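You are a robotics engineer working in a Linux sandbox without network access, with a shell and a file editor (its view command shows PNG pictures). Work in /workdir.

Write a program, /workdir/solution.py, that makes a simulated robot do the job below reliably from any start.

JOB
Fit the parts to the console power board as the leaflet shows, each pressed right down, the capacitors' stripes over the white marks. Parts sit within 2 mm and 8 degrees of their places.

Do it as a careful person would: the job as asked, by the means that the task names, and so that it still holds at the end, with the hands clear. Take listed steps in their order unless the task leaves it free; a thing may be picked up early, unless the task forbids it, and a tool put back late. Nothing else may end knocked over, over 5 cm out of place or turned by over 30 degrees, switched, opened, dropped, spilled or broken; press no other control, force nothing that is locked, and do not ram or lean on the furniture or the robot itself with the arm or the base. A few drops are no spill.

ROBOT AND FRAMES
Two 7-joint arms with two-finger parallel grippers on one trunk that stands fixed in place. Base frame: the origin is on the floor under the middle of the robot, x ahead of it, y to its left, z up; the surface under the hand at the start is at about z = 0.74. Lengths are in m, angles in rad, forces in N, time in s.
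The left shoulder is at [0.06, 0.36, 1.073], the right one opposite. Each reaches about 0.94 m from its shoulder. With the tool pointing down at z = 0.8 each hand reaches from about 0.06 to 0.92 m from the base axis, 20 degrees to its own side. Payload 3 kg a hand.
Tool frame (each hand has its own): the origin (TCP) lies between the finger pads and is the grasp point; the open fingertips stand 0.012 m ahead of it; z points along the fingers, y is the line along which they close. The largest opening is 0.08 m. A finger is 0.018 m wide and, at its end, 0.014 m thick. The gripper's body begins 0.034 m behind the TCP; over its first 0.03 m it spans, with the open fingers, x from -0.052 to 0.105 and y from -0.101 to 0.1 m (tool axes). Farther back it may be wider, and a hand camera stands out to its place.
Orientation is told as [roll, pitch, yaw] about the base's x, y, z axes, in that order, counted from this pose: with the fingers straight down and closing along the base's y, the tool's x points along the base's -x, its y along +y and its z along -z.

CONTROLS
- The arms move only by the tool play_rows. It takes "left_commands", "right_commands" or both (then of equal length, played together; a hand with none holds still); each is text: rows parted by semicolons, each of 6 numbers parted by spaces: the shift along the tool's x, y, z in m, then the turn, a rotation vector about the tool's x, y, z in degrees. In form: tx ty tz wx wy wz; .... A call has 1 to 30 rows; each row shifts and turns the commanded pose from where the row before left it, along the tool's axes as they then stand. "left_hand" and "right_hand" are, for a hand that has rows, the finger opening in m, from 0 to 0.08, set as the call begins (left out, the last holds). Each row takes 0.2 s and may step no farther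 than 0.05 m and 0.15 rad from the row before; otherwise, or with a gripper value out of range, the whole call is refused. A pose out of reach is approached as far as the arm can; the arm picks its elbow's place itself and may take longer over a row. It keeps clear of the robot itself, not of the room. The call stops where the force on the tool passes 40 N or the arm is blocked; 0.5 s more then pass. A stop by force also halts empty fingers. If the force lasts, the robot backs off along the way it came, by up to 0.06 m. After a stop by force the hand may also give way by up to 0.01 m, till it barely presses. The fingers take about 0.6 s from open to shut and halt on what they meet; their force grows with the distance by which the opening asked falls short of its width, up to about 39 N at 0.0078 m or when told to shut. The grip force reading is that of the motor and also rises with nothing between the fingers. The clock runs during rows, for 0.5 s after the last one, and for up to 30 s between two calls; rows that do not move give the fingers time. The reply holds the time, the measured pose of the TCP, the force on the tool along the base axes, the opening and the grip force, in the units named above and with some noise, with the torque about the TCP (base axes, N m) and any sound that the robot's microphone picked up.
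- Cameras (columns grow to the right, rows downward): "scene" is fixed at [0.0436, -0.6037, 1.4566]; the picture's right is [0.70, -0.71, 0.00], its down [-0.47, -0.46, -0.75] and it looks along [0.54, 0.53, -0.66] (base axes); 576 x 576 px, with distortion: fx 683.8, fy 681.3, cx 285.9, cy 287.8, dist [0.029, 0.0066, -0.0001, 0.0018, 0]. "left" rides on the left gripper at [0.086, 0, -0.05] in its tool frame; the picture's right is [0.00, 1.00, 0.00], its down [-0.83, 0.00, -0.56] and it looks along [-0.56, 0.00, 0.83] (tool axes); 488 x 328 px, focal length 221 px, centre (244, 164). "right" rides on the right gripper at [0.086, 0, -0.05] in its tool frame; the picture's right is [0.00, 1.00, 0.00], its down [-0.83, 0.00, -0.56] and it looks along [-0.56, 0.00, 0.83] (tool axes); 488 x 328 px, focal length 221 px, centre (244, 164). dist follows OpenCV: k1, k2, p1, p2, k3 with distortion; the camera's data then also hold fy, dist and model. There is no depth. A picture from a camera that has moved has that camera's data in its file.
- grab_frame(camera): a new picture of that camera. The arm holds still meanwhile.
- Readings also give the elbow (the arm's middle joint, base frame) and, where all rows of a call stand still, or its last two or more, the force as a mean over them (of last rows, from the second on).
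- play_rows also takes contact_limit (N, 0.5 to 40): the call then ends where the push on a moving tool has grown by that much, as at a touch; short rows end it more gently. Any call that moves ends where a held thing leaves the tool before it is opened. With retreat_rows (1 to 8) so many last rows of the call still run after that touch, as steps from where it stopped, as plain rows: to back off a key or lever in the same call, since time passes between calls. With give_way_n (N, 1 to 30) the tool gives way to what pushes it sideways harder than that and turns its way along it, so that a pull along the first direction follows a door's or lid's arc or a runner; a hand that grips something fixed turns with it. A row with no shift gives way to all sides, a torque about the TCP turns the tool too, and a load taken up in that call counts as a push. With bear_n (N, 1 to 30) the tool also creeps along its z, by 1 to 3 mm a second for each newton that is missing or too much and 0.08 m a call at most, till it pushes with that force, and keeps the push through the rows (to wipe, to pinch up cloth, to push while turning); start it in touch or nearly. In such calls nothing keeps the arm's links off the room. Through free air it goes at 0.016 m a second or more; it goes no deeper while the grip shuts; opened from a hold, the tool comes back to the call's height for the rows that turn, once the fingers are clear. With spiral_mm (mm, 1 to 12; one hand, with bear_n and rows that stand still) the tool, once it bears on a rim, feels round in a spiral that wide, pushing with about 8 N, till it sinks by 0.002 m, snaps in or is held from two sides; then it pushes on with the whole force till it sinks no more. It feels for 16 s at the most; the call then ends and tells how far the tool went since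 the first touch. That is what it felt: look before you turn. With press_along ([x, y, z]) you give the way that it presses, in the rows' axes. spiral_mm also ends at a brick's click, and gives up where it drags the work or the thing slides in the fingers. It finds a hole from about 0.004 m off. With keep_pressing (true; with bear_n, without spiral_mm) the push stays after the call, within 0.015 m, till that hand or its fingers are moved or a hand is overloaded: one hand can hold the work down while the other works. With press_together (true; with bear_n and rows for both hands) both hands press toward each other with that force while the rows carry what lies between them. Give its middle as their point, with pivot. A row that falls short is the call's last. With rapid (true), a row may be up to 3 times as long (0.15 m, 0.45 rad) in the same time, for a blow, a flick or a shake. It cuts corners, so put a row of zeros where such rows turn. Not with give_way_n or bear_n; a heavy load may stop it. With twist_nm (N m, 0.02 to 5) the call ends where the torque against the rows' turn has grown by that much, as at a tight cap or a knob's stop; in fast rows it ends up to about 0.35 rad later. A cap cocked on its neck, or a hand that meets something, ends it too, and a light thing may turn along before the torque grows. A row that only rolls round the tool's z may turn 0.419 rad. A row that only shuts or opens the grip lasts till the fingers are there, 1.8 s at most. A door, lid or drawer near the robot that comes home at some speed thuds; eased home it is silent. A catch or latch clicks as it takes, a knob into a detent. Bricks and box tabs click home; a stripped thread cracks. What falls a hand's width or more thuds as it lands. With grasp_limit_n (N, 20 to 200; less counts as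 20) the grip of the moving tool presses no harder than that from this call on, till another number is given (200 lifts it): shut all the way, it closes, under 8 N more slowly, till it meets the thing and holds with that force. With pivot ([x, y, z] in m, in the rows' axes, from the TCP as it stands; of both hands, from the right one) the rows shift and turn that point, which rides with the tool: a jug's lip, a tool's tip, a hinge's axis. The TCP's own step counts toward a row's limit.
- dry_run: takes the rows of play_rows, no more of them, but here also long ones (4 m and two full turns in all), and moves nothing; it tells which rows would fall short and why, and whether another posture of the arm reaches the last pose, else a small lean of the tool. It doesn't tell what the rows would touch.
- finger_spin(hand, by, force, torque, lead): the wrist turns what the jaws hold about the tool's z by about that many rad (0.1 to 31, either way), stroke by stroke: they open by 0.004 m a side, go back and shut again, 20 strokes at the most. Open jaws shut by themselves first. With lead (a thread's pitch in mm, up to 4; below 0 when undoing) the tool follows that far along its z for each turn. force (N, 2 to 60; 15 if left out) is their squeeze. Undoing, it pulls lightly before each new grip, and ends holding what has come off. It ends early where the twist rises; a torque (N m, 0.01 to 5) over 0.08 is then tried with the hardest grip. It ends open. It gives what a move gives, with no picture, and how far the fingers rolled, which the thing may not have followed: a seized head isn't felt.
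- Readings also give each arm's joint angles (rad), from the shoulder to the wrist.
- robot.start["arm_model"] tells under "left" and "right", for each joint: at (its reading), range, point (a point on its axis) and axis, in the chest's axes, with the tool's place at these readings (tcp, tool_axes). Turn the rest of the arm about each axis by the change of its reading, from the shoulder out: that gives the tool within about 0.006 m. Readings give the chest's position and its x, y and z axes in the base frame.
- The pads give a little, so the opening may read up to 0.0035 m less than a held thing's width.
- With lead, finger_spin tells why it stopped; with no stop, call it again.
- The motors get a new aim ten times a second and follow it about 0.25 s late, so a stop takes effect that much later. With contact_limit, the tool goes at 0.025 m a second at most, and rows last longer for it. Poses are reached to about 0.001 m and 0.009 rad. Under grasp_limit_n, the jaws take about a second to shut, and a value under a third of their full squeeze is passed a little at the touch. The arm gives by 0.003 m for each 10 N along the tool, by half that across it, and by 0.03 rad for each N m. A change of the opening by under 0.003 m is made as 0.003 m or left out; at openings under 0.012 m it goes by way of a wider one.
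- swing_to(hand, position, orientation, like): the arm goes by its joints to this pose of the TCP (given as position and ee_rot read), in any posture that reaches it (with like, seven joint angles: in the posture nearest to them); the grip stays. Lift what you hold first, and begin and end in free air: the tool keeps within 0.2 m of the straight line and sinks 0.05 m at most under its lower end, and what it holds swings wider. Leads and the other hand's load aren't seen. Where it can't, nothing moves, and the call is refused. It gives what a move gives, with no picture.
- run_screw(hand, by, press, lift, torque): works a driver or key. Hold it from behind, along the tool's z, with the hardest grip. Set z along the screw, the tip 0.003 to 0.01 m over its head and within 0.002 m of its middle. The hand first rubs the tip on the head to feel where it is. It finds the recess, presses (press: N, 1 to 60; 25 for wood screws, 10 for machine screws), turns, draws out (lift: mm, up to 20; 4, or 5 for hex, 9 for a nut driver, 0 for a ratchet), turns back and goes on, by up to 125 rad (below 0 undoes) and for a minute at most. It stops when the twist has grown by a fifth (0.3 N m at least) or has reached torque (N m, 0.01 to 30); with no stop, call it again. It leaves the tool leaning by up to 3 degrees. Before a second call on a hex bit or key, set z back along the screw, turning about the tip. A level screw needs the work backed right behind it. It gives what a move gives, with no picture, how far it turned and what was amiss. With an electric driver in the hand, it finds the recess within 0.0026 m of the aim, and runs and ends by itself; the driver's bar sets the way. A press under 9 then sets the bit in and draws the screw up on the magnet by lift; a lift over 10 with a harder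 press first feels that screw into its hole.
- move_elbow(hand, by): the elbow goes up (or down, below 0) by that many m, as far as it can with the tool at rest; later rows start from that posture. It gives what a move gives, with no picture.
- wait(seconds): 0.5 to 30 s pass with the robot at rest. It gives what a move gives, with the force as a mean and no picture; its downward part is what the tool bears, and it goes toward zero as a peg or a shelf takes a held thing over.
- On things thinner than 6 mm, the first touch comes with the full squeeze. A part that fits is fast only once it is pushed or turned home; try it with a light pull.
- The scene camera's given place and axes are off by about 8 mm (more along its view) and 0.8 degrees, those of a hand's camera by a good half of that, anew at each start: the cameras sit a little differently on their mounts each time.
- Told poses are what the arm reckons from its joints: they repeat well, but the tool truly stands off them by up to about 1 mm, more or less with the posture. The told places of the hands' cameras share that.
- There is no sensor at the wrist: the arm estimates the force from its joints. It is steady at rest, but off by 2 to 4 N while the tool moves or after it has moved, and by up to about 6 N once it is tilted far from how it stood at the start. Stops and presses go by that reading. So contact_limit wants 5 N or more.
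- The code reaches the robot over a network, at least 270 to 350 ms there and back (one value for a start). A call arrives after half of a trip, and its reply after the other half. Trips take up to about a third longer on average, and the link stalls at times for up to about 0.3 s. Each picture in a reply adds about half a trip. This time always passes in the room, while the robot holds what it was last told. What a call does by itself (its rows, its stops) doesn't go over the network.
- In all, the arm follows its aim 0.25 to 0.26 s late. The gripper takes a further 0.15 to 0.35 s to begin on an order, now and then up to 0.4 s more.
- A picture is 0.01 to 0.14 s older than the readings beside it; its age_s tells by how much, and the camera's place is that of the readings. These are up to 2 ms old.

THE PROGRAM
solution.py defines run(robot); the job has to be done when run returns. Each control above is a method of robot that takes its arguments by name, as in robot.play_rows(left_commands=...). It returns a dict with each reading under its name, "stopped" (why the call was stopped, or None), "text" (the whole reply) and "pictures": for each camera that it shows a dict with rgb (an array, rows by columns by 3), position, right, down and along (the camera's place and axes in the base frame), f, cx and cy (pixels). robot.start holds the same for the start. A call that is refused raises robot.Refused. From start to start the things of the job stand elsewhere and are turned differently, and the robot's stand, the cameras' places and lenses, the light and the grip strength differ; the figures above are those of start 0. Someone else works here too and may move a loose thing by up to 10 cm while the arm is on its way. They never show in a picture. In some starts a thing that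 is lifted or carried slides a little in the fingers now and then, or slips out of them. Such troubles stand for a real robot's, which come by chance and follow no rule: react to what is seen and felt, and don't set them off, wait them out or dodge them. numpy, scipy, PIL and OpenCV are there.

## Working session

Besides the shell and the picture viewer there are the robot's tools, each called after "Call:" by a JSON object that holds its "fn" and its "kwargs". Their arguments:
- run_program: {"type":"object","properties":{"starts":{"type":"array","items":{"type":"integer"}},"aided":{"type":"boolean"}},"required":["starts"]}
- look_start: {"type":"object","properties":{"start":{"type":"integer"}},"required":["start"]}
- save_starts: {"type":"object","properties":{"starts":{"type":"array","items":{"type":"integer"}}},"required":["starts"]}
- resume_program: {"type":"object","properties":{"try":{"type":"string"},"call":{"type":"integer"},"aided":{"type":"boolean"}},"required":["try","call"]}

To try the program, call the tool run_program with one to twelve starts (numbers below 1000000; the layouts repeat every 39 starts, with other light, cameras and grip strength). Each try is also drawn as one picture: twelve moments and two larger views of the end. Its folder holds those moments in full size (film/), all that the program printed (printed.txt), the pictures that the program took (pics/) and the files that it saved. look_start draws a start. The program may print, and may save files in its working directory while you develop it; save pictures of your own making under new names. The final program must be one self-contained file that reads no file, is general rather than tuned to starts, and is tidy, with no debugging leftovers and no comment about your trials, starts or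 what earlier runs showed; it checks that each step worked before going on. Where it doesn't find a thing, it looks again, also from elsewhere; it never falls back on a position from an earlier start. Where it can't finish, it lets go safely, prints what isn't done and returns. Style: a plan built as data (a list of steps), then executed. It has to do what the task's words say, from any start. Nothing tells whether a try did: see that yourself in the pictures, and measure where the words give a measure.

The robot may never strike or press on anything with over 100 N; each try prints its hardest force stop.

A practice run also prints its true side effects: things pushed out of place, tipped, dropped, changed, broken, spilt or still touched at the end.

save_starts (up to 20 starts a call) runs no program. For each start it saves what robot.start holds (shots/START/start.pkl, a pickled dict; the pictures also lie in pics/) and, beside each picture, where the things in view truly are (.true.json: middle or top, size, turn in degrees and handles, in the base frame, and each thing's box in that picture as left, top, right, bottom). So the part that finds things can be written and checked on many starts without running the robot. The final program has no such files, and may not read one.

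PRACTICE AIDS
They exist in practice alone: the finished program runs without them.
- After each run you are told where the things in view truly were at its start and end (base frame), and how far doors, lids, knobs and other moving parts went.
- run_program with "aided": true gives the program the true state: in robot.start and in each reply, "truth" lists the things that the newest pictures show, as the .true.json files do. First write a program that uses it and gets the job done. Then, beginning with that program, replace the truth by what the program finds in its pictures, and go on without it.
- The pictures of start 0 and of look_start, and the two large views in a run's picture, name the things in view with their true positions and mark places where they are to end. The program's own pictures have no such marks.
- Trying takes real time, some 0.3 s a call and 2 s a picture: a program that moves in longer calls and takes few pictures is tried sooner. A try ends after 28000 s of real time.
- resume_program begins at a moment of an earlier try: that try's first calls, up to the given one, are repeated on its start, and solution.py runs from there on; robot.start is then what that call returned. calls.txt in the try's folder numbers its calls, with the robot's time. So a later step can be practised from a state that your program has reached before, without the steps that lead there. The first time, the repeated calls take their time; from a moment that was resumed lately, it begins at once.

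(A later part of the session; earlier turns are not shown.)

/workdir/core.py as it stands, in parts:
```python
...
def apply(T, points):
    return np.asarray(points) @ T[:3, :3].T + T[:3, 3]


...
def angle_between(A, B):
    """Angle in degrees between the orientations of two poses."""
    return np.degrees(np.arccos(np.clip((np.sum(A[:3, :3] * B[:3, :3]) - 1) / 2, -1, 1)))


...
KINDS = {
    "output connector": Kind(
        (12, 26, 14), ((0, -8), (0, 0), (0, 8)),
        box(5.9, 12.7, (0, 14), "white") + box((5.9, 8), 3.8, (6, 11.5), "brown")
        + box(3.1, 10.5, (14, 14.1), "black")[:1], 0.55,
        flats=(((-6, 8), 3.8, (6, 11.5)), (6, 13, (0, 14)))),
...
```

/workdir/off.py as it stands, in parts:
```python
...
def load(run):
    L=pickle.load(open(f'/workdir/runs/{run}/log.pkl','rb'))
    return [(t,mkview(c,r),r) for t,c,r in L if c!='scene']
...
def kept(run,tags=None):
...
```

View /workdir/v/a.png

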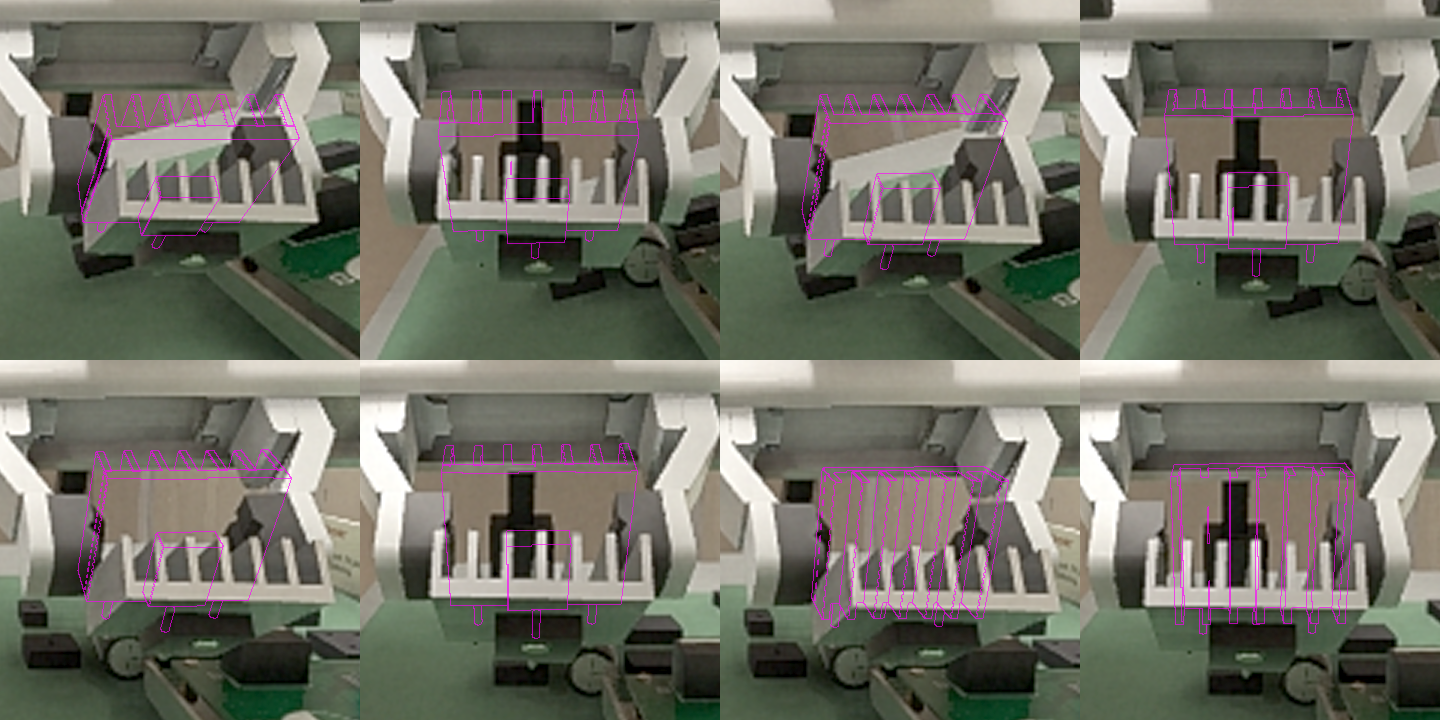

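```bash
cd /workdir && cat src/75_grasps.py
```

```text
# ---------------------------------------------------------------------------- choosing grasps

TIP = 12 * MM
NARROWEST = 13 * MM                         # the gripper takes a detour to any opening below this
PICK_PLAYS = ((7 * MM, 0.0), (5 * MM, 0.15), (3 * MM, 0.5), (2 * MM, 1.2))    # room beside each finger, and its cost
SEAT_PLAYS = ((5 * MM, 0.0), (3.5 * MM, 0.15), (2.2 * MM, 0.5))
SET_DOWN_COST = 2.5
DRAG_COST = 8.0                             # a part that is dragged by its top often stays behind or jams
STUCK_COST = 22.0                           # of a part that has to be shoved again before it can be taken
PUSHING_TIPS = ((0.0, (-14.4, 14.4)), (OPEN, (40, 54.4)), (OPEN, (-54.4, -40)))    # both shut, or either one
APPROACH = 45 * MM                          # the last, straight stretch of the way to a grasp
HAND_WAY = replace(HAND_BODY, centres=HAND_BODY.centres - APPROACH / 2 * Z, halves=HAND_BODY.halves + APPROACH / 2 * Z)


@dataclass(eq=False)
class Grasp:
    """A way to hold a part: the tool's pose in the part's frame."""
    pose: np.ndarray
    width: float
    hold: float                 # from 0 to 1, how much of the pads bears on the part
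    cost: float = 0.0
    opening: float = OPEN       # before it is taken, or after it is let go
    rough: bool = False         # it is only good for moving the part to a free place


@dataclass(eq=False)
class Shove:
    """A way to move a part over the table with a fingertip: the tool's pose before it touches."""
    start: np.ndarray
    opening: float
    cost: float
    drags: bool = False         # the fingertip bears on the top of the part


class Flat:
    """A pair of opposite sides of a part: a frame midway between them, whose y is the closing direction."""

    def __init__(self, extents, rotation, cost=0.0):
        self.half = extents.reach(rotation.T)[0]
        self.frame = pose(extents.centres[0], rotation)
        self.width = round(2 * self.half[1], 4)
        self.cost = cost

    def grasps(self, directions, points):
        """Grasps with the fingers at these angles from straight down the part, and these grasp points (x, z)."""
        poses = np.array([pose((x, 0, z), turn(Y, angle) @ FINGERS_DOWN) for angle, (x, z) in zip(directions, points)])
        return [Grasp(self.frame @ T, self.width, hold, self.cost) for T, hold in zip(poses, self.hold(poses))]

    def hold(self, poses):
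        """How well pads at these poses in this frame cover the sides, if they come down a little amiss."""
        steps = (np.arange(12) + 0.5) / 6 - 1
        points = np.array([(x, 0, z) for x in steps * self.half[0] for z in steps * self.half[2]])
        x, _, z = np.moveaxis((points - poses[:, None, :3, 3]) @ poses[:, :3, :3], -1, 0) / MM
        inside = np.clip(np.minimum(6.5 - np.abs(x), np.minimum(9.5 - z, z + 6)) / 2 + 0.5, 0, 1)
        area = 4 * self.half[0] * self.half[2] / MM ** 2
        return np.minimum(inside.mean(1) * area / min(110, 0.42 * area), 1)


def side_flat(kind, angle):
    rotation = turn(Z, angle)
    if kind.round:
        return Flat(solid(1, kind.size[0] / 2, (1, kind.size[2])).at(pose(rotation=rotation)), rotation)
    extents = solid(*kind.flats[round(angle / 90 + 1) % 2])
    return Flat(extents, rotation, 0.4 * (extents.reach(rotation.T)[0, 0] < 4 * MM))


def side_flats(kind):
    return [side_flat(kind, angle) for angle in range(0, 360, 15 if kind.round else 90)]


@cache
def top_grasps(name):
    """Grasps from the top of a part, upright or leaning a little."""
    grasps = []
    for flat in side_flats(KINDS[name]):
        for lean in (0, 20, -20):
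            back = turn(Y, lean)[[0, 2], 2]
            points = [(0, flat.half[2] - cover * MM + 3 * MM) + 9 * MM * back for cover in np.arange(4.5, 19.1, 1.5)]
            for grasp in flat.grasps([lean] * len(points), points):
                grasp.cost += 2.5 * (1 - grasp.hold) + 3 * (grasp.hold < 0.35) + 0.05 * abs(lean) + 4 * grasp.pose[2, 3]
                grasps += [grasp] if grasp.hold > 0.15 else []
    return grasps


def table_grasps(part, shallow=False):
    """Grasps that come down on a part as it lies; `shallow` ones take it with the very tips of the fingers."""
    kind, down = KINDS[part.name], -part.pose[2, :3]
    flats = side_flats(kind)
    if kind.round and abs(down[2]) < 0.9:
        rolls = (0, 6, -6, 12, -12) if shallow else (0, 10, -10)
        flats = [side_flat(kind, np.degrees(np.arctan2(down[1], down[0])) + roll + half) for roll in rolls for half in (0, 180)]
    grasps = []
    for flat in flats:
        x, y, z = down @ flat.frame[:3, :3]
        if abs(y) > 0.5:
            continue
        plumb = np.degrees(np.arctan2(-x, -z))
        square = 90 * round(plumb / 90)
        across, along = (flat.half[[0, 2]] if square % 180 == 0 else flat.half[[2, 0]])
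        sideways, back = turn(Y, square)[[0, 2]][:, [0, 2]].T
        beyond = across + (1 if shallow else 4) * MM
        offsets = np.arange(-beyond, beyond + 0.1 * MM, 1.5 * MM) if square % 180 else np.arange(-2, 3) * 3 * MM
        if kind.round and square % 180 == 0:
            offsets = [0.0]
        if along < 2 * MM:
            depths = np.array([4.5, 3.5, 2.5, 1.5, 0.5, -0.5, -1.5] if shallow else [8, 6, 4.5, 3]) * MM
        else:
            depths = np.array([7, 6, 5, 4, 3, 2] if shallow else [17, 14, 12, 10.5, 9, 7.5, 6, 4.5, 3.5]) * MM
            depths = depths[depths < max(2 * along, 9 * MM)] - along
        for lean in (0, 12, -12, 24, -24, 36, -36):
            if abs(square + lean - plumb) > 40:
                continue
            shaft = 9 * MM * turn(Y, square + lean)[[0, 2], 2]
            choices = list(itertools.product(offsets, depths))
            points = [offset * sideways + (3 * MM - depth) * back + shaft for offset, depth in choices]
            for grasp, (offset, depth) in zip(flat.grasps([square + lean] * len(points), points), choices):
                grasp.cost += (1.2 * (1 - grasp.hold) + 0.012 * abs(lean) + 0.008 * abs(square + lean - plumb) + 2 * abs(y)
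                               + (0 if square % 180 else 60 * abs(offset)))
                grasp.cost += shallow * (2 + 300 * (depths[0] - depth) + 150 * max(0.0, abs(offset) - across + 6 * MM))
                grasps += [grasp] if shallow or grasp.hold > 0.22 else []
    return grasps


def rough_grasps(part):
    """Grasps from any side, askew or end to end, which count on the pads to turn the part square.

    End to end, a pad has to meet a pin squarely, or it may wedge itself between two."""
    kind, body, grasps = KINDS[part.name], part_solids(part.name).at(part.pose), []
    pins = apply(part.pose, [(x * MM, y * MM, -PIN_LENGTH * MM) for x, y in kind.pins]) - part.middle
    for yaw, pitch, roll in itertools.product(range(0, 360, 15), (0, 15, -15, 30, -30), (0, 12, -12)):
        rotation = pointing(yaw, pitch) @ turn(X, roll)
        x, y, z = np.abs(rotation[:, 1] @ part.pose[:3, :3])
        askew = np.degrees(np.arccos(min(1.0, max(np.hypot(x, y) if kind.round else max(x, y), z))))
        low, high = body.extent(rotation[:, 1])
        midway = (low + high) / 2 - rotation[:, 1] @ part.middle
        squared = pins @ part.pose[:3, :2] @ part.pose[:3, :2].T @ rotation[:, 0]
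        for aside, back in itertools.product(np.array([0, 4, -4, 7, -7]) * MM, np.array([4, 6.5, 9, 10.5, 12]) * MM):
            on_pin = all(np.abs(offsets - aside).min() < 5.2 * MM for offsets in (pins @ rotation[:, 0], squared))
            if askew < 32 and (z < 0.7 or on_pin or kind.round):
                T = inverse(part.pose) @ pose(part.middle + rotation @ (aside, midway, -back), rotation)
                cost = 0.04 * askew + 0.012 * abs(pitch) + 0.03 * abs(roll) + 120 * abs(aside) + 150 * back + 0.5 * z
                grasps.append(Grasp(T, round(high - low, 3), 0.0, cost + 1.5 * z * (not kind.round), rough=True))
    return grasps


def with_room(grasps, part_pose, obstacles, plays, margin=1.4 * MM):
    """Those grasps for which the hand has room at a pose of the part, each with the opening that there is room for."""
    kept = []
    for width in {grasp.width for grasp in grasps}:
        group = [grasp for grasp in grasps if grasp.width == width]
        poses = part_pose @ np.array([grasp.pose for grasp in group])
        body = gaps(HAND_WAY, poses, obstacles, 10 * MM)
        left = np.flatnonzero(body > margin + 2.6 * MM)
        for play, cost in plays:
            opening = max(width + 2 * play, NARROWEST)
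            fingers = finger_solids(opening, width, max(0.5 * play - 1.5 * MM, 0.0))
            free = gaps(fingers, poses[left], obstacles, 2 * MM) > margin
            kept += [replace(group[i], cost=group[i].cost + cost + 80 * (10 * MM - body[i]), opening=opening) for i in left[free]]
            left = left[~free]
    return sorted(kept, key=lambda grasp: grasp.cost)


def within_reach(arm, grasps, part_pose):
    """The grasps that an arm can reach, and leave upward, with the strain added to their cost."""
    strains, kept = {}, []
    for grasp in grasps:
        T = part_pose @ grasp.pose
        key = tuple(np.round(T[:3, :3], 2).ravel())
        if key not in strains:
            strains[key] = max(arm.strain_at(shifted(T, lift * Z)) for lift in (-5 * MM, 0.06)) + 0.5 * arm.bad_luck(T)
        kept += [replace(grasp, cost=grasp.cost + 1.5 * strains[key])] if np.isfinite(strains[key]) else []
    return sorted(kept, key=lambda grasp: grasp.cost)


def seats(bench, place):
    """The poses in which a part is right on its footprint."""
    halves = (0, 180) if KINDS[PLACES[place][0]].either_way else (0,)
    return [bench.seat(place) @ pose(rotation=turn(Z, half)) for half in halves]


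def seatings(bench, arm, place, grasps, margin=1.4 * MM):
    """The ways in which an arm can set a part on its footprint with these grasps: (grasp, seat), best first."""
    upright = [grasp for grasp in grasps if grasp.pose[2, 2] < -0.87 + 30 * (1.4 * MM - margin)]
    obstacles = bench.obstacles(*bench.candidates(PLACES[place][0]))
    ways = [(grasp, seat) for seat in seats(bench, place)
            for grasp in within_reach(arm, with_room(upright, seat, obstacles, SEAT_PLAYS, margin), seat)]
    return sorted(ways, key=lambda way: way[0].cost)


def best_pair(giving, taking, margin):
    """The cheapest grasps of two hands on one part that leave each other room: (cost, giving, taking)."""
    best = (np.inf, None, None)
    giving = [grasp for grasp in giving if grasp.pose[2, 2] > -0.5 and abs(grasp.pose[2, 1]) < 0.5]
    for width in {grasp.width for grasp in giving}:
        group = [grasp for grasp in giving if grasp.width == width]
        poses, costs = np.array([grasp.pose for grasp in group]), np.array([grasp.cost for grasp in group])
        fingers = finger_solids(max(width + 7 * MM, NARROWEST), width)
        for second in taking:
            left = np.flatnonzero(costs + second.cost < best[0])
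            opening = max(second.width + 8 * MM, NARROWEST)
            other = finger_solids(opening, second.width).at(second.pose)
            left = left[gaps(fingers[[0, 3]], poses[left], other[[0, 3]], 2 * margin) > margin][:60]
            other += HAND_BODY.at(second.pose)
            left = left[gaps(fingers, poses[left], other, 2 * margin) > margin]
            left = left[gaps(HAND_BODY, poses[left], other, 3 * margin) > 2 * margin]
            if len(left):
                best = (costs[left[0]] + second.cost, group[left[0]], replace(second, opening=opening))
    return best


def push_headings(part):
    """The headings in which a part may be shoved, each with its cost: a can goes best along its axis."""
    x, y, _ = [axis for axis in part.pose[:3, :3].T if abs(axis[2]) < 0.75][-1]
    rolls = KINDS[part.name].round and abs(part.pose[2, 2]) < 0.75
    costs = (0, 3, 4, 3) if rolls else (0, 1, 0, 1)
    return sorted(((np.degrees(np.arctan2(y, x)) + 45 * i, costs[i % 4]) for i in range(8)), key=lambda way: way[1])


def clear_of(part, ways):
    """Those shoves, all of one opening, that begin without touching the part."""
    hand, body = HAND_BODY + finger_solids(ways[0].opening), part_solids(part.name).at(part.pose)
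    return list(itertools.compress(ways, gaps(hand, [way.start for way in ways], body, 3 * MM) > 1.5 * MM))


def pushes(part, heading, opening, sides):
    """Ways to set a fingertip that spans these sides just behind a part."""
    direction, across = turn(Z, heading)[:, :2].T
    body = part_solids(part.name).at(part.pose)
    (floor, top), rear = body.extent(Z), body.extent(direction)[0]
    heights = np.unique(np.clip(floor + np.array([2, 7, 12.5]) * MM, floor + 2 * MM, top - 4 * MM))
    ways = []
    for quarter, lean, roll in itertools.product(range(0, 360, 90), (0, -15, -30, 15, 30), (0, 15, -15)):
        rotation = turn(across, lean) @ turn(direction, roll) @ pointing(heading + quarter)
        tip = solid(8.8, sides, (8, 12)).at(pose(rotation=rotation))
        middle, cost = across @ (part.middle - tip.centres[0]), 0.02 * abs(lean) + 0.03 * abs(roll) + 4 * opening
        for height, aside in itertools.product(heights, np.array([0, 3.5, -3.5, 6.5, -6.5]) * MM):
            point = (rear - 4 * MM - tip.extent(direction)[1], middle + aside, height - tip.extent(Z)[0])
            ways.append(Shove(pose(turn(Z, heading) @ point, rotation), opening, cost + 150 * abs(aside) + 60 * (height - floor)))
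    return clear_of(part, ways)


def drags(part, opening, sides):
    """Ways to set a fingertip that spans these sides just over the middle of a part."""
    over, ways = np.r_[part.middle[:2], part_solids(part.name).at(part.pose).extent(Z)[1] + 4 * MM], []
    for yaw, pitch, roll in itertools.product(range(0, 360, 15), (0, 15, -15, 30, -30), (0, 12, -12)):
        rotation, end = pointing(yaw, pitch) @ turn(X, roll), solid(6, sides, (12, 12))
        lowest = rotation @ (end.centres[0] - np.sign(np.round(rotation[2], 3)) * end.halves[0])
        cost = DRAG_COST + 0.02 * abs(pitch) + 0.05 * abs(roll) + 4 * opening
        ways.append(Shove(pose(over - lowest, rotation), opening, cost, drags=True))
    return clear_of(part, ways)


def can_drag(part, heading):
    """Whether a part that is pulled by its top would slide, rather than roll or topple."""
    direction, across = turn(Z, heading)[:, :2].T
    body = part_solids(part.name).at(part.pose)
    rolls = KINDS[part.name].round and abs(across @ part.pose[:3, 2]) > 0.3
    return np.ptp(body.extent(Z)) < np.ptp(body.extent(direction)) and not rolls


def unhindered(ways, shift, obstacles):
    """Those shoves, all of one opening, for which the hand has room when it has come this far."""
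    if not ways:
        return []
    poses = np.array([shifted(way.start, shift - 4 * MM * way.drags * Z) for way in ways])
    free = gaps(HAND_WAY + finger_solids(ways[0].opening), poses, obstacles, 3 * MM) > 1.5 * MM
    return list(itertools.compress(ways, free))


class Planner:
    """Chooses the hand and the grasp with which to take a part for one footprint."""

    def __init__(self, bench, arms, place, detour):
        self.bench, self.arms, self.place = bench, arms, place
        self.name = PLACES[place][0]
        self.detour = detour                # the cost of laying the part down and taking it anew
        self.finals = {arm.hand: [grasp for grasp, _ in seatings(bench, arm, place, top_grasps(self.name))] for arm in arms}

    def choose(self, part):
        """The cheapest way to begin: (cost, arm, grasp); the cost is infinite if the part cannot be taken."""
        obstacles = self.bench.obstacles(part)
        best = self.best_of(with_room(table_grasps(part), part.pose, obstacles, PICK_PLAYS), part)
        if best[0] > self.detour + 2:
            tight = with_room(table_grasps(part, True), part.pose, obstacles, PICK_PLAYS, 0.0)
            best = min(best, self.best_of(tight, part), key=lambda option: option[0])
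        return best

    def snatch(self, part):
        """The best rough grasp, for a part that lies too awkwardly for a proper one: (cost, arm, grasp)."""
        cost, *way = self.best_of(with_room(rough_grasps(part), part.pose, self.bench.obstacles(part), PICK_PLAYS), part)
        return cost + (1.8 if KINDS[part.name].round else 3.0), *way

    def best_of(self, roomy, part):
        for T in inverse(part.pose) @ np.reshape(self.bench.fumbles, (-1, 4, 4)):
            alike = [distance(T, grasp.pose) < 15 * MM and abs(T[:3, 1] @ grasp.pose[:3, 1]) > 0.94 for grasp in roomy]
            roomy = [replace(grasp, cost=grasp.cost + 0.6 * failed) for grasp, failed in zip(roomy, alike)]
        options = [(np.inf, None, None)]
        for arm in self.arms:
            grasps = within_reach(arm, roomy, part.pose)
            options += [(self.detour + grasp.cost, arm, grasp) for grasp in grasps[:1]]
            if not grasps or grasps[0].rough:
                continue
            keen = [replace(grasp, cost=grasp.cost + 1.3 * (1 - grasp.hold) + 2.5 * np.hypot(*grasp.pose[:2, 2]))
                    for grasp in grasps]
            for direct, _ in seatings(self.bench, arm, self.place, keen)[:1]:
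                options.append((direct.cost, arm, next(grasp for grasp in grasps if grasp.pose is direct.pose)))
            cost, giving, _ = best_pair(grasps, self.finals[OTHER[arm.hand]], 2.6 * MM)
            options.append((cost, arm, giving))
        return min(options, key=lambda option: option[0])

    def push(self, part):
        """The best way to shove a part to where it can be taken: (cost, arm, shove, shift)."""
        obstacles, body = self.bench.obstacles(part), part_solids(part.name)
        raised = shifted(part.pose, 2 * MM * Z)
        tightest = min(0.0, gaps(body, raised, obstacles)[0]) - 1 * MM
        best, from_above = (np.inf, None, None, None), [drags(part, *tip) for tip in PUSHING_TIPS]
        for heading, penalty in push_headings(part):
            groups = [pushes(part, heading, *tip) for tip in PUSHING_TIPS] + from_above * int(can_drag(part, heading))
            for step in range(23):
                shift = step * 5 * MM * turn(Z, heading) @ X
                effort = penalty + 0.1 * step + (self.bench.risk(part, shift) if step else 0.0)
                if effort >= best[0] or gaps(body, shifted(raised, shift), obstacles)[0] < tightest:
                    break
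                groups = [unhindered(ways, shift, obstacles) for ways in groups]
                if step % 3 == 1 and step > 1:
                    cost, arm, way = self.easiest(sum(groups, []), shift)
                    if cost + effort < best[0]:
                        cost += effort + self.cost_after(part, shift)
                        best = min(best, (cost, arm, way, shift), key=lambda option: option[0])
        return best

    def easiest(self, ways, shift):
        """The shove that an arm makes best: (cost, arm, shove)."""
        best = (np.inf, None, None)
        for way, arm in itertools.product(sorted(ways, key=lambda way: way.cost), self.arms):
            if way.cost < best[0]:
                strain = arm.strain_at(way.start) + arm.strain_at(shifted(way.start, shift)) + 0.8 * arm.bad_luck(way.start)
                best = min(best, (way.cost + strain, arm, way), key=lambda option: option[0])
        return best

    def cost_after(self, part, shift):
        """What it would cost to take a part that has been pushed so far and has come to lie level."""
        home, level = part.pose, shifted(levelled(part), shift)
        drop = part_solids(part.name).at(level).extent(Z)[0] - min(self.bench.levels(part.middle + shift, 1 * MM))
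        part.pose = shifted(level, -drop * Z) if angle_between(home, level) > 8 or drop > 4 * MM else shifted(home, shift)
        cost = self.choose(part)[0]
        if cost > self.detour + 3.5:
            room = gaps(solid(1, 1, (20, 60)), pose(part.middle), self.bench.obstacles(part), 0.08)[0]
            cost = min(cost, self.snatch(part)[0] + 1.5, STUCK_COST - 100 * room)
        part.pose = home
        return cost


def handling_spots(bench, name):
    """Points of the mat over which to handle a part, with their costs; what can roll is safest among the pads."""
    rolls = name == "disc varistor" or KINDS[name].round
    spots = [((0.0, -0.06), 1.0 if rolls else 0.0)]
    spots += [((u, v), cost) for u in (-0.185, 0.185) for v, cost in ((0.04, 0.25 - 0.25 * rolls), (-0.02, 0.3))]
    points = [(apply(bench.tray, (*spot, 0)), cost) for spot, cost in spots]
    return sorted(((point, cost + abs(point[1])) for point, cost in points), key=lambda item: item[1])


def meeting_pose(bench, giver, giving, taker, taking):
    """A pose of a part in the air at which two arms can hold it with these grasps, or None."""
    inward, outward = giving.pose[:3, 2], taking.pose[:3, 2]
    across, down = outward - inward, outward + inward
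    ups = [-down] if np.linalg.norm(down) > 0.7 else [turn(across / np.linalg.norm(across), angle) @ taking.pose[:3, 0]
                                                      for angle in range(0, 360, 45)]
    tilts = sorted(itertools.product((0, 20, -20), (0, -25, 15), (0, 25, -25)), key=lambda tilt: np.abs(tilt).sum())
    heights = np.array([0.07, 0.085, 0.10, 0.12, 0.15, 0.18])
    stops = [(arm, grasp.pose @ pose(-back * Z)) for arm, grasp in ((giver, giving), (taker, taking)) for back in (0, APPROACH)]
    hands = (HAND_BODY + finger_solids(taking.opening)).at([stop for _, stop in stops])
    obstacles, best = bench.obstacles(), (np.inf, None)
    for (spot, risk), (roll, pitch, swing), up in itertools.product(handling_spots(bench, giver.load.name), tilts, ups):
        penalty = risk + 0.004 * (abs(roll) + abs(pitch) + abs(swing))
        if penalty >= best[0]:
            continue
        rotation = turn(Z, swing) @ turn(Y, pitch) @ turn(X, roll) @ frame(giver.side * Y, Z) @ frame(across, up).T
        poses = [pose(spot + height * Z - rotation @ taking.pose[:3, 3], rotation) for height in heights]
        wrists = heights - heights[0] - spot[2] + min(apply(poses[0] @ stop, -0.21 * Z)[2] for _, stop in stops)
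        costs = penalty + 7 * (heights - heights[0]) + 3 * np.maximum(0.0, 0.23 - wrists)
        costs[(wrists < 0.17) | (gaps(hands, poses, obstacles) < 15 * MM)] = np.inf
        cost, T = costs.min(), poses[np.argmin(costs)]
        for arm, stop in stops:
            cost += 0.5 * arm.strain_at(T @ stop) + 0.2 * arm.bad_luck(T @ stop) if cost < best[0] else np.inf
        best = min(best, (cost, T), key=lambda option: option[0])
    return best[1]


def resting_pitches(load):
    """Pitches of the tool at which a held part would rest on the table: on its side, or on pins that stand wide."""
    axis = load.pose[:3, 2]
    if abs(axis[1]) > 0.7:
        return [0.0]
    sides = [sign * np.cross(Y, axis) for sign in (1, -1)]
    sides += [-axis] if np.ptp(KINDS[load.name].pins, axis=0).min() > 12 else []
    return sorted((np.degrees(np.arctan2(-x, z)) for x, _, z in sides if z > -0.2), key=abs)
```

```bash
cd /workdir && cat src/70_bench.py
```

```text
# ---------------------------------------------------------------------------------- the bench

PAD_BOXES = [((x - width / 2, x + width / 2), (y - depth / 2, y + depth / 2), (0, 9)) for (x, y), (width, depth) in PADS]
MAT_BOX, TICKET_BOX = (330, 150, (-8, 0)), ((-319, -241), (143, 148), (0, 47))
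TRAY_SOLIDS = sum((solid(*sides) for sides in PAD_BOXES + [MAT_BOX, TICKET_BOX]), solid(900, (-178, 600), (-40, -8)))
TRAY_SHAPE = Shape([face for sides in PAD_BOXES for face in box(*sides, "pad")] + box(*MAT_BOX, "pad", top="mat")
                   + box(*TICKET_BOX, "other") + box((-462, 500), (-173, 330), (-9, -8), "table"))
BOARD_SOLIDS = solid(119, 69, (-18, 1))
BOARD_SHAPE = Shape(box(112, 63, (-1, 0), "board") + box(121, 71, (-18, -8), "other") + box(116, 66, (-8, -1), "other"))
LEAFLET_LEAN = pose(rotation=turn(X, -20))
LEAFLET_SOLIDS = (solid(210, (0, 6), (0, 282)).at(LEAFLET_LEAN) + solid(210, (0, 193), (0, 8))
                  + solid(210, (-30, 0), (0, 282)).at(pose(193 * MM * Y, turn(X, 20))))
SURE = 40.0                     # the lead from which it is clear which way round a part is
LEAFLET_SHAPE = Shape(prism(0, [(-3, 0), (195, 0), (96, 268)], -212, 212, "other"))


@dataclass(eq=False)
class Part:
    """A part: its kind, and its pose in the frame of the base or of the tool that holds it."""
    name: str
    pose: np.ndarray
    gain: float = 0.0           # the area (mm2) that it explains in a picture
    share: float = 0.0          # the same as a share of its outline
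    ripple: float = 0.0         # the share of its outline in which the pictures show a fine pattern
    merit: float = 0.0          # the gain over all pictures, the pins counting fourfold
    end_lead: float = 0.0       # by how much all pictures so far favour it over itself upside down
    spin_lead: float = 0.0      # and over itself turned about its own axis
    planted: bool = False       # it stands with its pins in the holes of a pad

    @property
    def middle(self):
        return apply(self.pose, KINDS[self.name].middle)

    @property
    def credible(self):
        kind = KINDS[self.name]
        distinct = self.share + self.ripple > 0.45 if kind.ribbed else self.share > 0.45 * kind.distinct
        return distinct and self.gain > 15 and self.ripple > kind.pattern

    @property
    def standing(self):
        """How it compares with other explanations of the same spot; a part is likely to stand on its own pad."""
        return 1.3 * self.gain + 10 if self.planted else self.gain


def fitted_part(part, views, **options):
    """The part at the pose near its present one that fits the pictures best."""
    kind = KINDS[part.name]
    T, areas = fit_shape(kind.shape, part.pose, views, **options)
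    gain, cover, ripple = areas.sum(0)
    pins = sum(sign * compare(piece, T, view, steps=False, whole=kind.shape)[0][0]
               for sign, piece in ((1, kind.shape), (-1, kind.body)) for view in views)
    return replace(part, pose=T, gain=gain / max(1, np.count_nonzero(areas[:, 1])), share=gain / max(cover, 1.0),
                   ripple=ripple / max(cover, 1.0), merit=gain + 3 * pins)


def refined(part, views, **options):
    return fitted_part(part, views, stages=(1, 0.5, 0, 0, 0), **options)


def best_turned(part, rotations, views, **options):
    """The part that fits the pictures best after one of these turns about its middle, told in its own axes."""
    kind = KINDS[part.name]
    poses = [part.pose @ pose(kind.middle - rotation @ kind.middle, rotation) for rotation in rotations]
    if len(poses) > 2:
        poses.sort(key=lambda T: -sum(compare(kind.shape, T, view, 0.7, False)[0][0] for view in views))
    return max((refined(replace(part, pose=T), views, **options) for T in poses[:2]), key=lambda rival: rival.merit)


def best_lying(part, views):
    """The part as it is, or laid level on one of its sides and turned by quarters, as fits the pictures best."""
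    kind = KINDS[part.name]
    if kind.round:
        return best_turned(part, [turn(part.pose[2, :3], angle) for angle in range(0, 360, 90)], views)
    level = levelled(part)
    up = level[2, :3]
    spins = [R for R in Rotation.create_group("O").as_matrix() if any(up @ R @ rest[2] > 0.9 for rest in resting_turns(kind))]
    rivals = [fitted_part(Part(part.name, level @ pose(kind.middle - R @ kind.middle, R)), views, stages=(1,)) for R in spins]
    rivals.sort(key=lambda rival: -rival.merit)
    return max((refined(rival, views) for rival in [part, *rivals[:3]]), key=lambda rival: rival.merit)


def levelled(part):
    """The pose of a part when it is tipped about its middle on to the nearest of its sides."""
    up = part.pose[2, :3]
    side = part.pose[:3, np.argmax(np.abs(up))] * np.sign(up[np.argmax(np.abs(up))])
    tip = Rotation.align_vectors([Z], [side])[0].as_matrix()
    return pose(part.middle - tip @ part.middle, tip) @ part.pose


def best_spun(part, views, **options):
    """The part as it is, or turned about its own axis if the views make up for its lead."""
    kind = KINDS[part.name]
    if kind.either_way:
        return replace(part, spin_lead=np.inf)
    if kind.round:
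        part = best_turned(part, [turn(Z, angle) for angle in range(-30, 31, 10)], views, **options)
    rival = best_turned(part, [turn(Z, angle) for angle in (range(60, 301, 15) if kind.round else [180])], views, **options)
    lead = part.merit - rival.merit + min(part.spin_lead, 2 * SURE)
    trace("    spin", round(part.merit), round(rival.merit), round(angle_between(part.pose, rival.pose)), "had", round(min(999, part.spin_lead)), "now", round(lead))  # DBG
    return replace(part if lead > 0 else rival, spin_lead=abs(lead))


def best_way_round(part, views, **options):
    """The part as it is, or turned in one of the ways that look nearly alike if the views make up for its leads."""
    part = best_spun(part, views, **options)
    flips = [turn(Z, angle) @ turn(X, 180) for angle in range(0, 360, 20 if KINDS[part.name].round else 180)]
    rival = best_turned(part, flips, views, **options)
    lead = part.merit - rival.merit + min(part.end_lead, 2 * SURE)
    trace("    ends", round(part.merit), round(rival.merit), "had", round(min(999, part.end_lead)), "now", round(lead))  # DBG
    if lead > 0:
        return replace(part, end_lead=lead)
    return best_spun(replace(rival, end_lead=-lead, spin_lead=0.0), views, **options)


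def align(guess, inner, outer, views, images, reach, swing=4.0):
    """The pose on the table at which the images are highest at `inner` points and lowest at `outer` ones."""
    for step, shift, twist, spin in ((6 * MM, reach, 2.0, swing), (2 * MM, 6 * MM, 0.8, 1.6), (0.7 * MM, 1.4 * MM, 0.25, 0.5)):
        shifts, yaws = (np.arange(-round(limit / unit), round(limit / unit) + 1) * unit
                        for limit, unit in ((shift, step), (spin, twist)))
        poses = guess @ np.array([pose((x, y, 0), turn(Z, yaw)) for yaw in yaws for x in shifts for y in shifts])
        scores = np.zeros(len(poses))
        for batch in np.array_split(np.arange(len(poses)), len(yaws)):
            sides = [points @ poses[batch, :3, :3].transpose(0, 2, 1) + poses[batch, None, :3, 3] for points in (inner, outer)]
            for view, image in zip(views, images):
                (high, seen), (low, also_seen) = (view.sample(image, points) for points in sides)
                scores[batch] += np.sum(np.tanh(high - low) * (seen & also_seen), 1)
        guess = poses[np.argmax(scores)]
    return guess


class Bench:
    """What is known of the things on the table."""

    def __init__(self, board):
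        self.board = board
        self.tray = board @ pose((0, -40 * MM, -BOARD_HEIGHT))
        self.leaflet = board @ pose((0, 118.5 * MM, -BOARD_HEIGHT - MAT_THICKNESS))
        self.leaflet_found = False
        self.loose = []
        self.fitted = []
        self.fumbles = []           # poses of the tool at which it failed to take a part
        self.refuted = []           # kinds and points of parts that a closer look did not bear out

    def seat(self, place):
        """The pose of the part that belongs on a footprint."""
        return self.board @ pose((*np.array(PLACES[place][1]) * MM, 0))

    def fixtures(self):
        shifts = [0.0] if self.leaflet_found else [-0.12, 0.12]
        solids = (TRAY_SOLIDS.at(self.tray) + BOARD_SOLIDS.at(self.board)
                  + LEAFLET_SOLIDS.at([self.leaflet @ pose(shift * X) for shift in shifts]))
        for place in self.fitted:
            solids += part_solids(PLACES[place][0], False).at(self.seat(place))
        return solids

    def obstacles(self, *but):
        return sum((part_solids(part.name).at(part.pose) for part in self.loose if part not in but), self.fixtures())

    def locate_tray(self, views):
        """The tray, by its dark pads on the green mat."""
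        sides = np.array([(1, 0), (-1, 0), (0, 1), (0, -1)])
        inner, outer = (np.array([[*np.add(middle, side * (np.array(size) / 2 + margin)), height]
                                  for middle, size in PADS for side in sides]) * MM
                        for margin, height in ((-2, 9), (2, 0)))
        images = [-2.5 * blurred(view.colours[..., 1], 1.2) for view in views]
        self.tray = align(self.tray, inner, outer, views, images, 0.05)

    def locate_leaflet(self, views):
        """The leaflet, by its white margin."""
        inner, outer = (apply(LEAFLET_LEAN, np.array(
            [(side * (210 + margin), 0, height) for side in (-1, 1) for height in range(10, 150, 12)]
            + [(along, 0, 2 - margin) for along in range(-200, 201, 25)]) * MM) for margin in (-4, 4))
        images = [6 * np.log(blurred(view.rgb[..., 0] + np.float32(20), 0.8)) for view in views]
        self.leaflet = align(self.leaflet, inner, outer, views, images, 0.11)
        self.leaflet_found = True

    def locate_board(self, views):
        """The board, by the edge of its deep green."""
        edge = [((x, side * 63), (0, side)) for x in range(-100, 101, 10) for side in (1, -1)]
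        edge += [((side * 112, y), (side, 0)) for y in range(-50, 51, 6) for side in (1, -1)]
        inner, outer = (np.array([[*np.add(point, np.multiply(out, margin)), 0] for point, out in edge]) * MM
                        for margin in (-3, 3))
        images = [blurred(3 * np.log((view.colours[..., 1] + 0.1) / (view.colours[..., 0] + 0.1)), 1.0) for view in views]
        self.board = align(self.board, inner, outer, views, images, 0.11, 20)

    def track_board(self, view):
        """Follow the board, which gives a little to every press, by the free footprints in a view.

        Returns False if footprints should show there and none does."""
        marks, expected = [], 0
        for place in PLACES.keys() - self.fitted:
            centre = np.array(PLACES[place][1]) * MM
            half = (np.array(KINDS[PLACES[place][0]].size[:2]) / 2 + 3) * MM
            grid = [[*(centre + half * share), 0] for share in itertools.product((-0.7, 0, 0.7), repeat=2)]
            away = np.linalg.norm(self.seat(place)[:3, 3] - view.camera[:3, 3])
            if away < 0.22 and view.sample(view.ground, apply(self.board, grid))[1].sum() >= 5:
                offset, score = match_print(view, self.board, centre, half, 8 * MM, 0.35 * MM)
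                expected += 1
                marks += [(*centre, *offset, 0.25 * MM * (away / 0.12) ** 2)] if score > 0.55 else []
                trace("      mark", place, offset * 1e3, round(score, 2), round(away, 2))  # DBG
        if not marks or len(marks) < expected / 3:
            return not expected
        x, y, dx, dy, spread = np.transpose(sorted(marks))

        def errors(v):
            return np.r_[(v[0] - v[2] * y - dx) / spread, (v[1] + v[2] * x - dy) / spread, v / (4 * MM, 4 * MM, 0.01)]

        u, v, angle = least_squares(errors, [np.median(dx), np.median(dy), 0], loss="soft_l1", x_scale=(MM, MM, 0.01)).x
        self.board = self.board @ pose((u, v, 0), turn(Z, np.degrees(angle)))
        trace("  board moved", np.array([u * 1e3, v * 1e3, np.degrees(angle)]), len(marks))  # DBG
        return True

    def backdrop(self, view):
        """Note in a view what it shows where no loose part lies, and what may hide one."""
        things = [(TRAY_SHAPE, self.tray), (BOARD_SHAPE, self.board), (LEAFLET_SHAPE, self.leaflet)]
        things += [(KINDS[PLACES[place][0]].shape, self.seat(place)) for place in self.fitted]
        window = (0, 0, *view.rgb.shape[1::-1])
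        ground, nearest = np.zeros(view.rgb.shape[:2], np.uint8), np.zeros(view.rgb.shape[:2], np.float32)
        for shape, T in things:
            labels, nearness = draw(shape, inverse(view.camera) @ T, view.lens, window)
            codes = np.array([0] + [GROUNDS.index(name if name in GROUNDS else "other") for name in shape.materials], np.uint8)
            ground, nearest = np.where(nearness > nearest, codes[labels], ground), np.maximum(nearness, nearest)
        flat = np.isin(ground, [GROUNDS.index(name) for name in ("table", "mat", "board")])
        view.hidden = np.maximum(view.hidden, np.where(flat, 0, nearest / (1 + 4 * MM * nearest)))
        view.ground = ground.copy()
        view.ground[(ground == GROUNDS.index("board")) & (print_in_view(view, self.board) > 40)] = GROUNDS.index("other")
        for name, width in (("other", 7), ("pad", 3)):
            code = GROUNDS.index(name)
            view.ground[cv2.dilate((ground == code).astype(np.uint8), np.ones((width, width), np.uint8)) > 0] = code
        return view

    def levels(self, point, reach):
        """The heights of what a part may rest on within reach of a point."""
        spot = apply(inverse(self.tray), point)[:2]
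        inside_mat = min(TRAY_HALF - np.abs(spot))
        inside_board = min(BOARD_HALF - np.abs(apply(inverse(self.board), point)[:2]))
        inside_pad = max(min(np.array(size) * MM / 2 - np.abs(spot - np.array(middle) * MM)) for middle, size in PADS)
        choices = ((-MAT_THICKNESS, inside_mat < reach), (0.0, inside_mat > -reach and inside_board < reach),
                   (PAD_HEIGHT, inside_pad > -reach / 2), (BOARD_HEIGHT, inside_board > -reach))
        return [self.tray[2, 3] + height for height, possible in choices if possible]

    def risk(self, part, shift):
        """The cost of sliding a part that far: it may tip or roll over an edge of the mat or the table."""
        u, v, _ = apply(inverse(self.tray), part.middle + shift)
        if not (abs(u) < 0.42 and -0.135 < v < 0.3):
            return np.inf
        on_mat = part_solids(part.name).at(part.pose).extent(Z)[0] > self.tray[2, 3] - 4 * MM
        return 3.0 * (on_mat and min(TRAY_HALF - np.abs([u, v])) < (16 if KINDS[part.name].round else 8) * MM)

    def oddities(self, views, centre, half):
        """Points of the table at which the views show something that is not accounted for."""
        step, heights = 2 * MM, (2 * MM, 9 * MM, 16 * MM)
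        plain = [GROUNDS.index(name) for name in ("table", "mat", "pad")]
        total = np.zeros((len(heights), *(np.round(2 * half[::-1] / step).astype(int) + 1), 2), np.float32)
        for view in views:
            smooth = blurred(view.colours, 0.7)
            scores = material_scores(smooth, view.ground == GROUNDS.index("pad"))
            ripple = blurred(np.abs(smooth[..., 1] - blurred(smooth[..., 1], 3)), 1.5)
            table, mat = (cv2.erode((view.ground == GROUNDS.index(name)).astype(np.uint8), np.ones((9, 9), np.uint8))
                          for name in ("table", "mat"))
            odd = np.maximum(scores[..., -1] - mat * scores[..., NAMES.index("mat")], table * np.minimum(4 * ripple, 0.6))
            for part in self.loose:
                labels = draw(KINDS[part.name].shape, inverse(view.camera) @ part.pose, view.lens, (0, 0, *odd.shape[::-1]))[0]
                odd[cv2.dilate(labels, np.ones((7, 7), np.uint8)) > 0] = 0
            usable = np.isin(view.ground, plain) & (view.hidden * (view.camera[2, 3] - self.tray[2, 3] - 0.03) < 1)
            image = np.dstack([odd * usable, usable]).astype(np.float32)
            total += np.array([view.flat(image, self.tray @ pose(height * Z), centre, half, step) for height in heights])
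        level = np.max([blurred(layer[..., 0] / np.maximum(layer[..., 1], 0.9), 2) for layer in total], 0)
        rows, columns = np.nonzero((level == cv2.dilate(level, np.ones((13, 13), np.uint8))) & (level > 0.2))
        order = np.argsort(-level[rows, columns])
        spots = np.column_stack([columns, rows])[order] * step + centre - half
        return apply(self.tray, np.column_stack([spots, np.full(len(spots), 8 * MM)]))

    @staticmethod
    def best_views(views, point, count=4):
        """The nearest views that show a point and the space round it."""
        around = point + 12 * MM * np.array([X, Y, -X, -Y]) + 4 * MM * Z
        good = [view for view in views if view.sample(view.ground, around)[1].sum() >= 3]
        return sorted(good, key=lambda view: np.sum((view.camera[:3, 3] - point) ** 2) / (view.camera[2, 3] - point[2]))[:count]

    def planted(self, names, views, point, reach):
        """The parts, each in its likeliest turn, that could stand with their pins in a pad near a point."""
        parts = []
        for (middle, size), name in itertools.product(PADS, names):
            kind, top = KINDS[name], self.tray @ pose(np.array([*middle, 9]) * MM)
            yaws = [yaw for yaw in range(0, 180 if kind.either_way else 360, 90)
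                    if np.allclose(np.roll(size, yaw // 90), np.add(kind.size[:2], 8), atol=0.5)]
            if yaws and np.linalg.norm((top[:3, 3] - point)[:2]) < reach + 5 * MM:
                on_pad = Shape(kind.faces + box(kind.size[0] / 2 + 4, kind.size[1] / 2 + 4, (-9, 0), "black"))
                poses = [fit_shape(on_pad, top @ pose(rotation=turn(Z, yaw)), views, (3, 3, 0.1, 0.1, 0.1, 0.3),
                                   stages=(1.5, 1, 0.5, 0))[0] for yaw in yaws]
                *rivals, best = sorted((fitted_part(Part(name, T), views, stages=()) for T in poses), key=lambda part: part.merit)
                lead = best.merit - rivals[-1].merit if rivals else np.inf
                parts.append(replace(best, end_lead=np.inf, spin_lead=lead, planted=True))
        return parts

    def identify(self, names, views, point, reach):
        """The kinds and poses of parts that explain the views round a point, the best first."""
        fixed = self.fixtures()
        proposals = [Part(name, T) for _, name, T in propose(names, views, point[:2], reach, self.levels(point, reach))
                     if gaps(part_solids(name, False), T, fixed)[0] > -7 * MM]
        kinds = list(dict.fromkeys(part.name for part in proposals))
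        tries = [part for kind, count in zip(kinds, (3, 2, 2, 1) if len(kinds) > 1 else (5,))
                 for part in [part for part in proposals if part.name == kind][:count]]
        rough = sorted((fitted_part(part, views, stages=(1.5, 1.5, 1, 0.5, 0)) for part in tries), key=lambda part: -part.gain)
        lying = [part for part in (refined(part, views) for part in rough[:2]) if part.credible and self.can_rest(part)]
        planted = [part for part in self.planted(names, views, point, reach) if part.credible]
        return sorted(sorted(lying, key=lambda part: part.gain)[-1:] + planted, key=lambda part: -part.standing)

    def can_rest(self, part):
        """Whether a part lies on the fixed things, neither deep inside them nor in the air."""
        fixed = self.fixtures()
        return (gaps(part_solids(part.name, False), part.pose, fixed)[0] > -5 * MM
                and gaps(part_solids(part.name), part.pose, fixed)[0] < 6 * MM)

    def clashes(self, part):
        """The loose parts that would share their room with this one."""
        body = part_solids(part.name, False)
        return [other for other in self.loose
                if gaps(body, part.pose, part_solids(other.name, False).at(other.pose))[0] < -4 * MM]

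    def admit(self, part):
        """Count a part among the loose ones, unless it is doubtful or another explains its place better."""
        if part.credible and all(part.standing > rival.standing for rival in self.clashes(part)):
            self.loose = [other for other in self.loose if other not in self.clashes(part)] + [part]

    def discover(self, views, centre, half):
        """Add the parts that the views show in a region of the tray's frame and that are not yet known."""
        for spot in self.oddities(views, np.asarray(centre), np.asarray(half)):
            near = self.best_views(views, spot)
            if near and all(np.linalg.norm((part.middle - spot)[:2]) > 16 * MM for part in self.loose):
                for part in self.identify(self.wanted(), near, spot, 12 * MM):
                    trace("  spot", spot * 1e3, len(near), part.name, part.middle * 1e3, round(part.gain), round(part.share, 2), part.planted)  # DBG
                    self.admit(part)

    def comb(self, name, views, centre, half):
        """Try one kind of part all over a region of the tray's frame, also where it would not stand out."""
        found, pitch = [], 0.06
        counts = np.ceil(2 * np.asarray(half) / pitch)
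        for offset in itertools.product(*(np.arange(count) - (count - 1) / 2 for count in counts)):
            spot = apply(self.tray, (*(centre + pitch * np.array(offset)), BOARD_HEIGHT + 8 * MM))
            near = self.best_views(views, spot)
            found += self.identify([name], near, spot, pitch / 2) if len(near) > 1 else []
        found = [part for part in found if not self.clashes(part) and not self.is_refuted(part)]
        trace("  combed", [(part.middle * 1e3, round(part.gain), round(part.share, 2)) for part in found])  # DBG
        if found:
            self.admit(max(found, key=lambda part: part.gain))

    def is_refuted(self, part):
        return any(name == part.name and np.linalg.norm(point - part.middle) < 12 * MM for name, point in self.refuted)

    def review(self, views, target):
        """Check the parts round a target against new, close views; return the target as it now lies, or None."""
        point = target.middle
        self.loose = [part for part in self.loose if part is not target]
        for part in list(self.loose):
            near = self.best_views(views, part.middle)
            if near and np.linalg.norm(part.middle - point) < 0.08:
                fresh = fitted_part(part, near, stages=(1, 0.5, 0) if len(near) > 1 and not part.planted else ())
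                self.loose.remove(part)
                self.loose += [fresh] if fresh.credible or (part.planted and fresh.gain > 0) else []
        near = self.best_views(views, point)
        if len(near) > 1:
            kept = fitted_part(Part(target.name, target.pose), near)
            for part in [kept] * int(self.can_rest(kept)) + self.identify(self.wanted(), near, point, 7 * MM):
                self.admit(part)
        self.discover(views, apply(inverse(self.tray), point)[:2], (0.09, 0.09))
        for part in self.candidates(target.name):
            near = self.best_views(views, part.middle)
            if np.linalg.norm(part.middle - point) < 25 * MM and len(near) > 1:
                self.loose.remove(part)
                if not part.planted:
                    part = best_way_round(best_lying(Part(part.name, part.pose), near), near)
                trace("  review", part.name, part.middle * 1e3, part.pose[2, :3], round(part.gain), round(part.share, 2), part.planted, round(min(part.spin_lead, 999)))  # DBG
                self.loose.append(part)
                return part
        self.refuted.append((target.name, point))
        return None

    def candidates(self, name):
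        """The loose parts of a kind, the most convincing first, and no more than there can be."""
        parts = sorted((part for part in self.loose if part.name == name), key=lambda part: -part.share)
        return parts[:sum(kind == name and place not in self.fitted for place, (kind, _) in PLACES.items())]

    def near(self, point):
        """The loose parts that may keep the fingers from a point, the nearest first."""
        parts = sorted((part for name in self.wanted() for part in self.candidates(name)),
                       key=lambda part: np.linalg.norm(part.middle - point))
        return [part for part in parts if np.linalg.norm(part.middle - point) < 45 * MM and part.middle[2] > point[2] - 5 * MM]

    def wanted(self):
        """The kinds of the parts that are not yet fitted."""
        return list(dict.fromkeys(kind for place, (kind, _) in PLACES.items() if place not in self.fitted))
```

```bash
cd /workdir && export OMP_NUM_THREADS=1 OPENBLAS_NUM_THREADS=1; cat > t76.py <<'E'
from off import *
import glob,os
def centre(p):
    c=KINDS[p.name].shape.corners; return apply(p.pose,(c.min(0)+c.max(0))/2)
if __name__=='__main__':
  out=[]
  for d in sorted(glob.glob('runs/02[037]_*'))[int(sys.argv[1])::2]:
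    run=os.path.basename(d)
    for tag,c,V,th in kept(run,['measure']):
        b,a=th['before'],th['after']
        T=[t for t in (V[-1].truth or []) if t['name']==a.name]
        if not T: continue
        x=apply(th['tool'],centre(a)); t=min(T,key=lambda t:np.linalg.norm(x-t['centre']))
        err=np.linalg.norm(x-t['centre'])*1e3
        tilt=np.degrees(np.arccos((th['tool']@a.pose)[2,2]))
        out.append((run,c,a.name,len(V),round(a.share,2),round(a.gain),round(np.linalg.norm(a.middle-b.middle)*1e3,1),round(angle_between(a.pose,b.pose)),round(err,1),round(tilt-t['tilt'])))
  pickle.dump(out,open(f'/tmp/meas{sys.argv[1]}.pkl','wb'))
E
(python3 t76.py 0 & python3 t76.py 1; wait); python3 - <<'E'
import pickle,numpy as np,collections
D=pickle.load(open('/tmp/meas0.pkl','rb'))+pickle.load(open('/tmp/meas1.pkl','rb'))
G=collections.defaultdict(list)
for d in D: G[d[2]].append(d)
for k,v in G.items():
    a=np.array([d[4:] for d in v],float)
    print(k,len(v),'share',np.percentile(a[:,0],[0,5,25,50]).round(2),'moved',np.percentile(a[:,2],[50,90,100]).round(1),'err',np.percentile(a[:,4],[50,90,100]).round(1))
for d in D:
    if d[8]>3.5 or abs(d[9])>6 or d[6]>5 or d[7]>14: print(*d)
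E
```

```text
output connector 36 share [0.35 0.37 0.44 0.46] moved [1.2 1.8 3.9] err [1.1 1.7 4. ]
mains connector 36 share [0.24 0.28 0.36 0.43] moved [1.1 2.  3.6] err [0.9 1.5 2.6]
film capacitor 36 share [0.33 0.43 0.57 0.64] moved [1.6 2.6 4.2] err [1.2 2.3 5.6]
copper choke 33 share [0.3  0.33 0.36 0.39] moved [0.9 1.4 2.3] err [1.  1.6 1.8]
small capacitor 110 share [0.13 0.29 0.33 0.38] moved [1.4 2.9 6.2] err [1.1 1.9 4.3]
transistor heat sink 35 share [0.18 0.22 0.26 0.29] moved [ 1.   2.  11.4] err [ 1.   2.  22.3]
large capacitor 59 share [0.22 0.27 0.32 0.37] moved [2.1 3.  5.6] err [1.7 2.7 4.3]
transformer 4 share [0.48 0.48 0.49 0.5 ] moved [1.1 2.4 3. ] err [1.3 1.7 1.8]
020_start43 141 mains connector 2 0.4 96 1.7 17 2.4 13
020_start43 536 small capacitor 2 0.42 143 0.3 18 0.8 0
020_start43 669 large capacitor 2 0.32 192 3.8 27 2.7 -1
020_start59 421 small capacitor 2 0.3 113 4.2 8 4.3 -1
023_start30 545 transistor heat sink 2 0.21 171 0.4 180 0.6 -1
023_start34 295 film capacitor 2 0.33 100 2.8 24 3.5 -38
023_start34 298 film capacitor 3 0.45 137 1.0 180 5.6 -11
023_start45 519 transistor heat sink 2 0.27 222 2.2 180 2.1 -1
027_start39 116 output connector 2 0.51 160 3.9 1 4.0 0
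027_start72 514 small capacitor 2 0.23 75 4.1 41 3.0 7
027_start72 766 small capacitor 2 0.37 98 6.2 27 0.9 0
020_start60 445 small capacitor 2 0.4 153 1.7 29 0.3 2
020_start60 641 small capacitor 2 0.45 130 0.4 28 0.1 0
023_start106 620 large capacitor 2 0.46 291 5.6 6 4.3 0
023_start31 601 transistor heat sink 2 0.25 222 4.1 2 4.6 2
027_start124 550 small capacitor 2 0.39 132 2.3 19 1.2 0
027_start40 607 transistor heat sink 2 0.18 186 6.2 17 15.3 -31
027_start40 626 transistor heat sink 2 0.25 266 11.4 180 22.3 -49
027_start82 462 small capacitor 2 0.45 130 1.3 15 0.7 0
```

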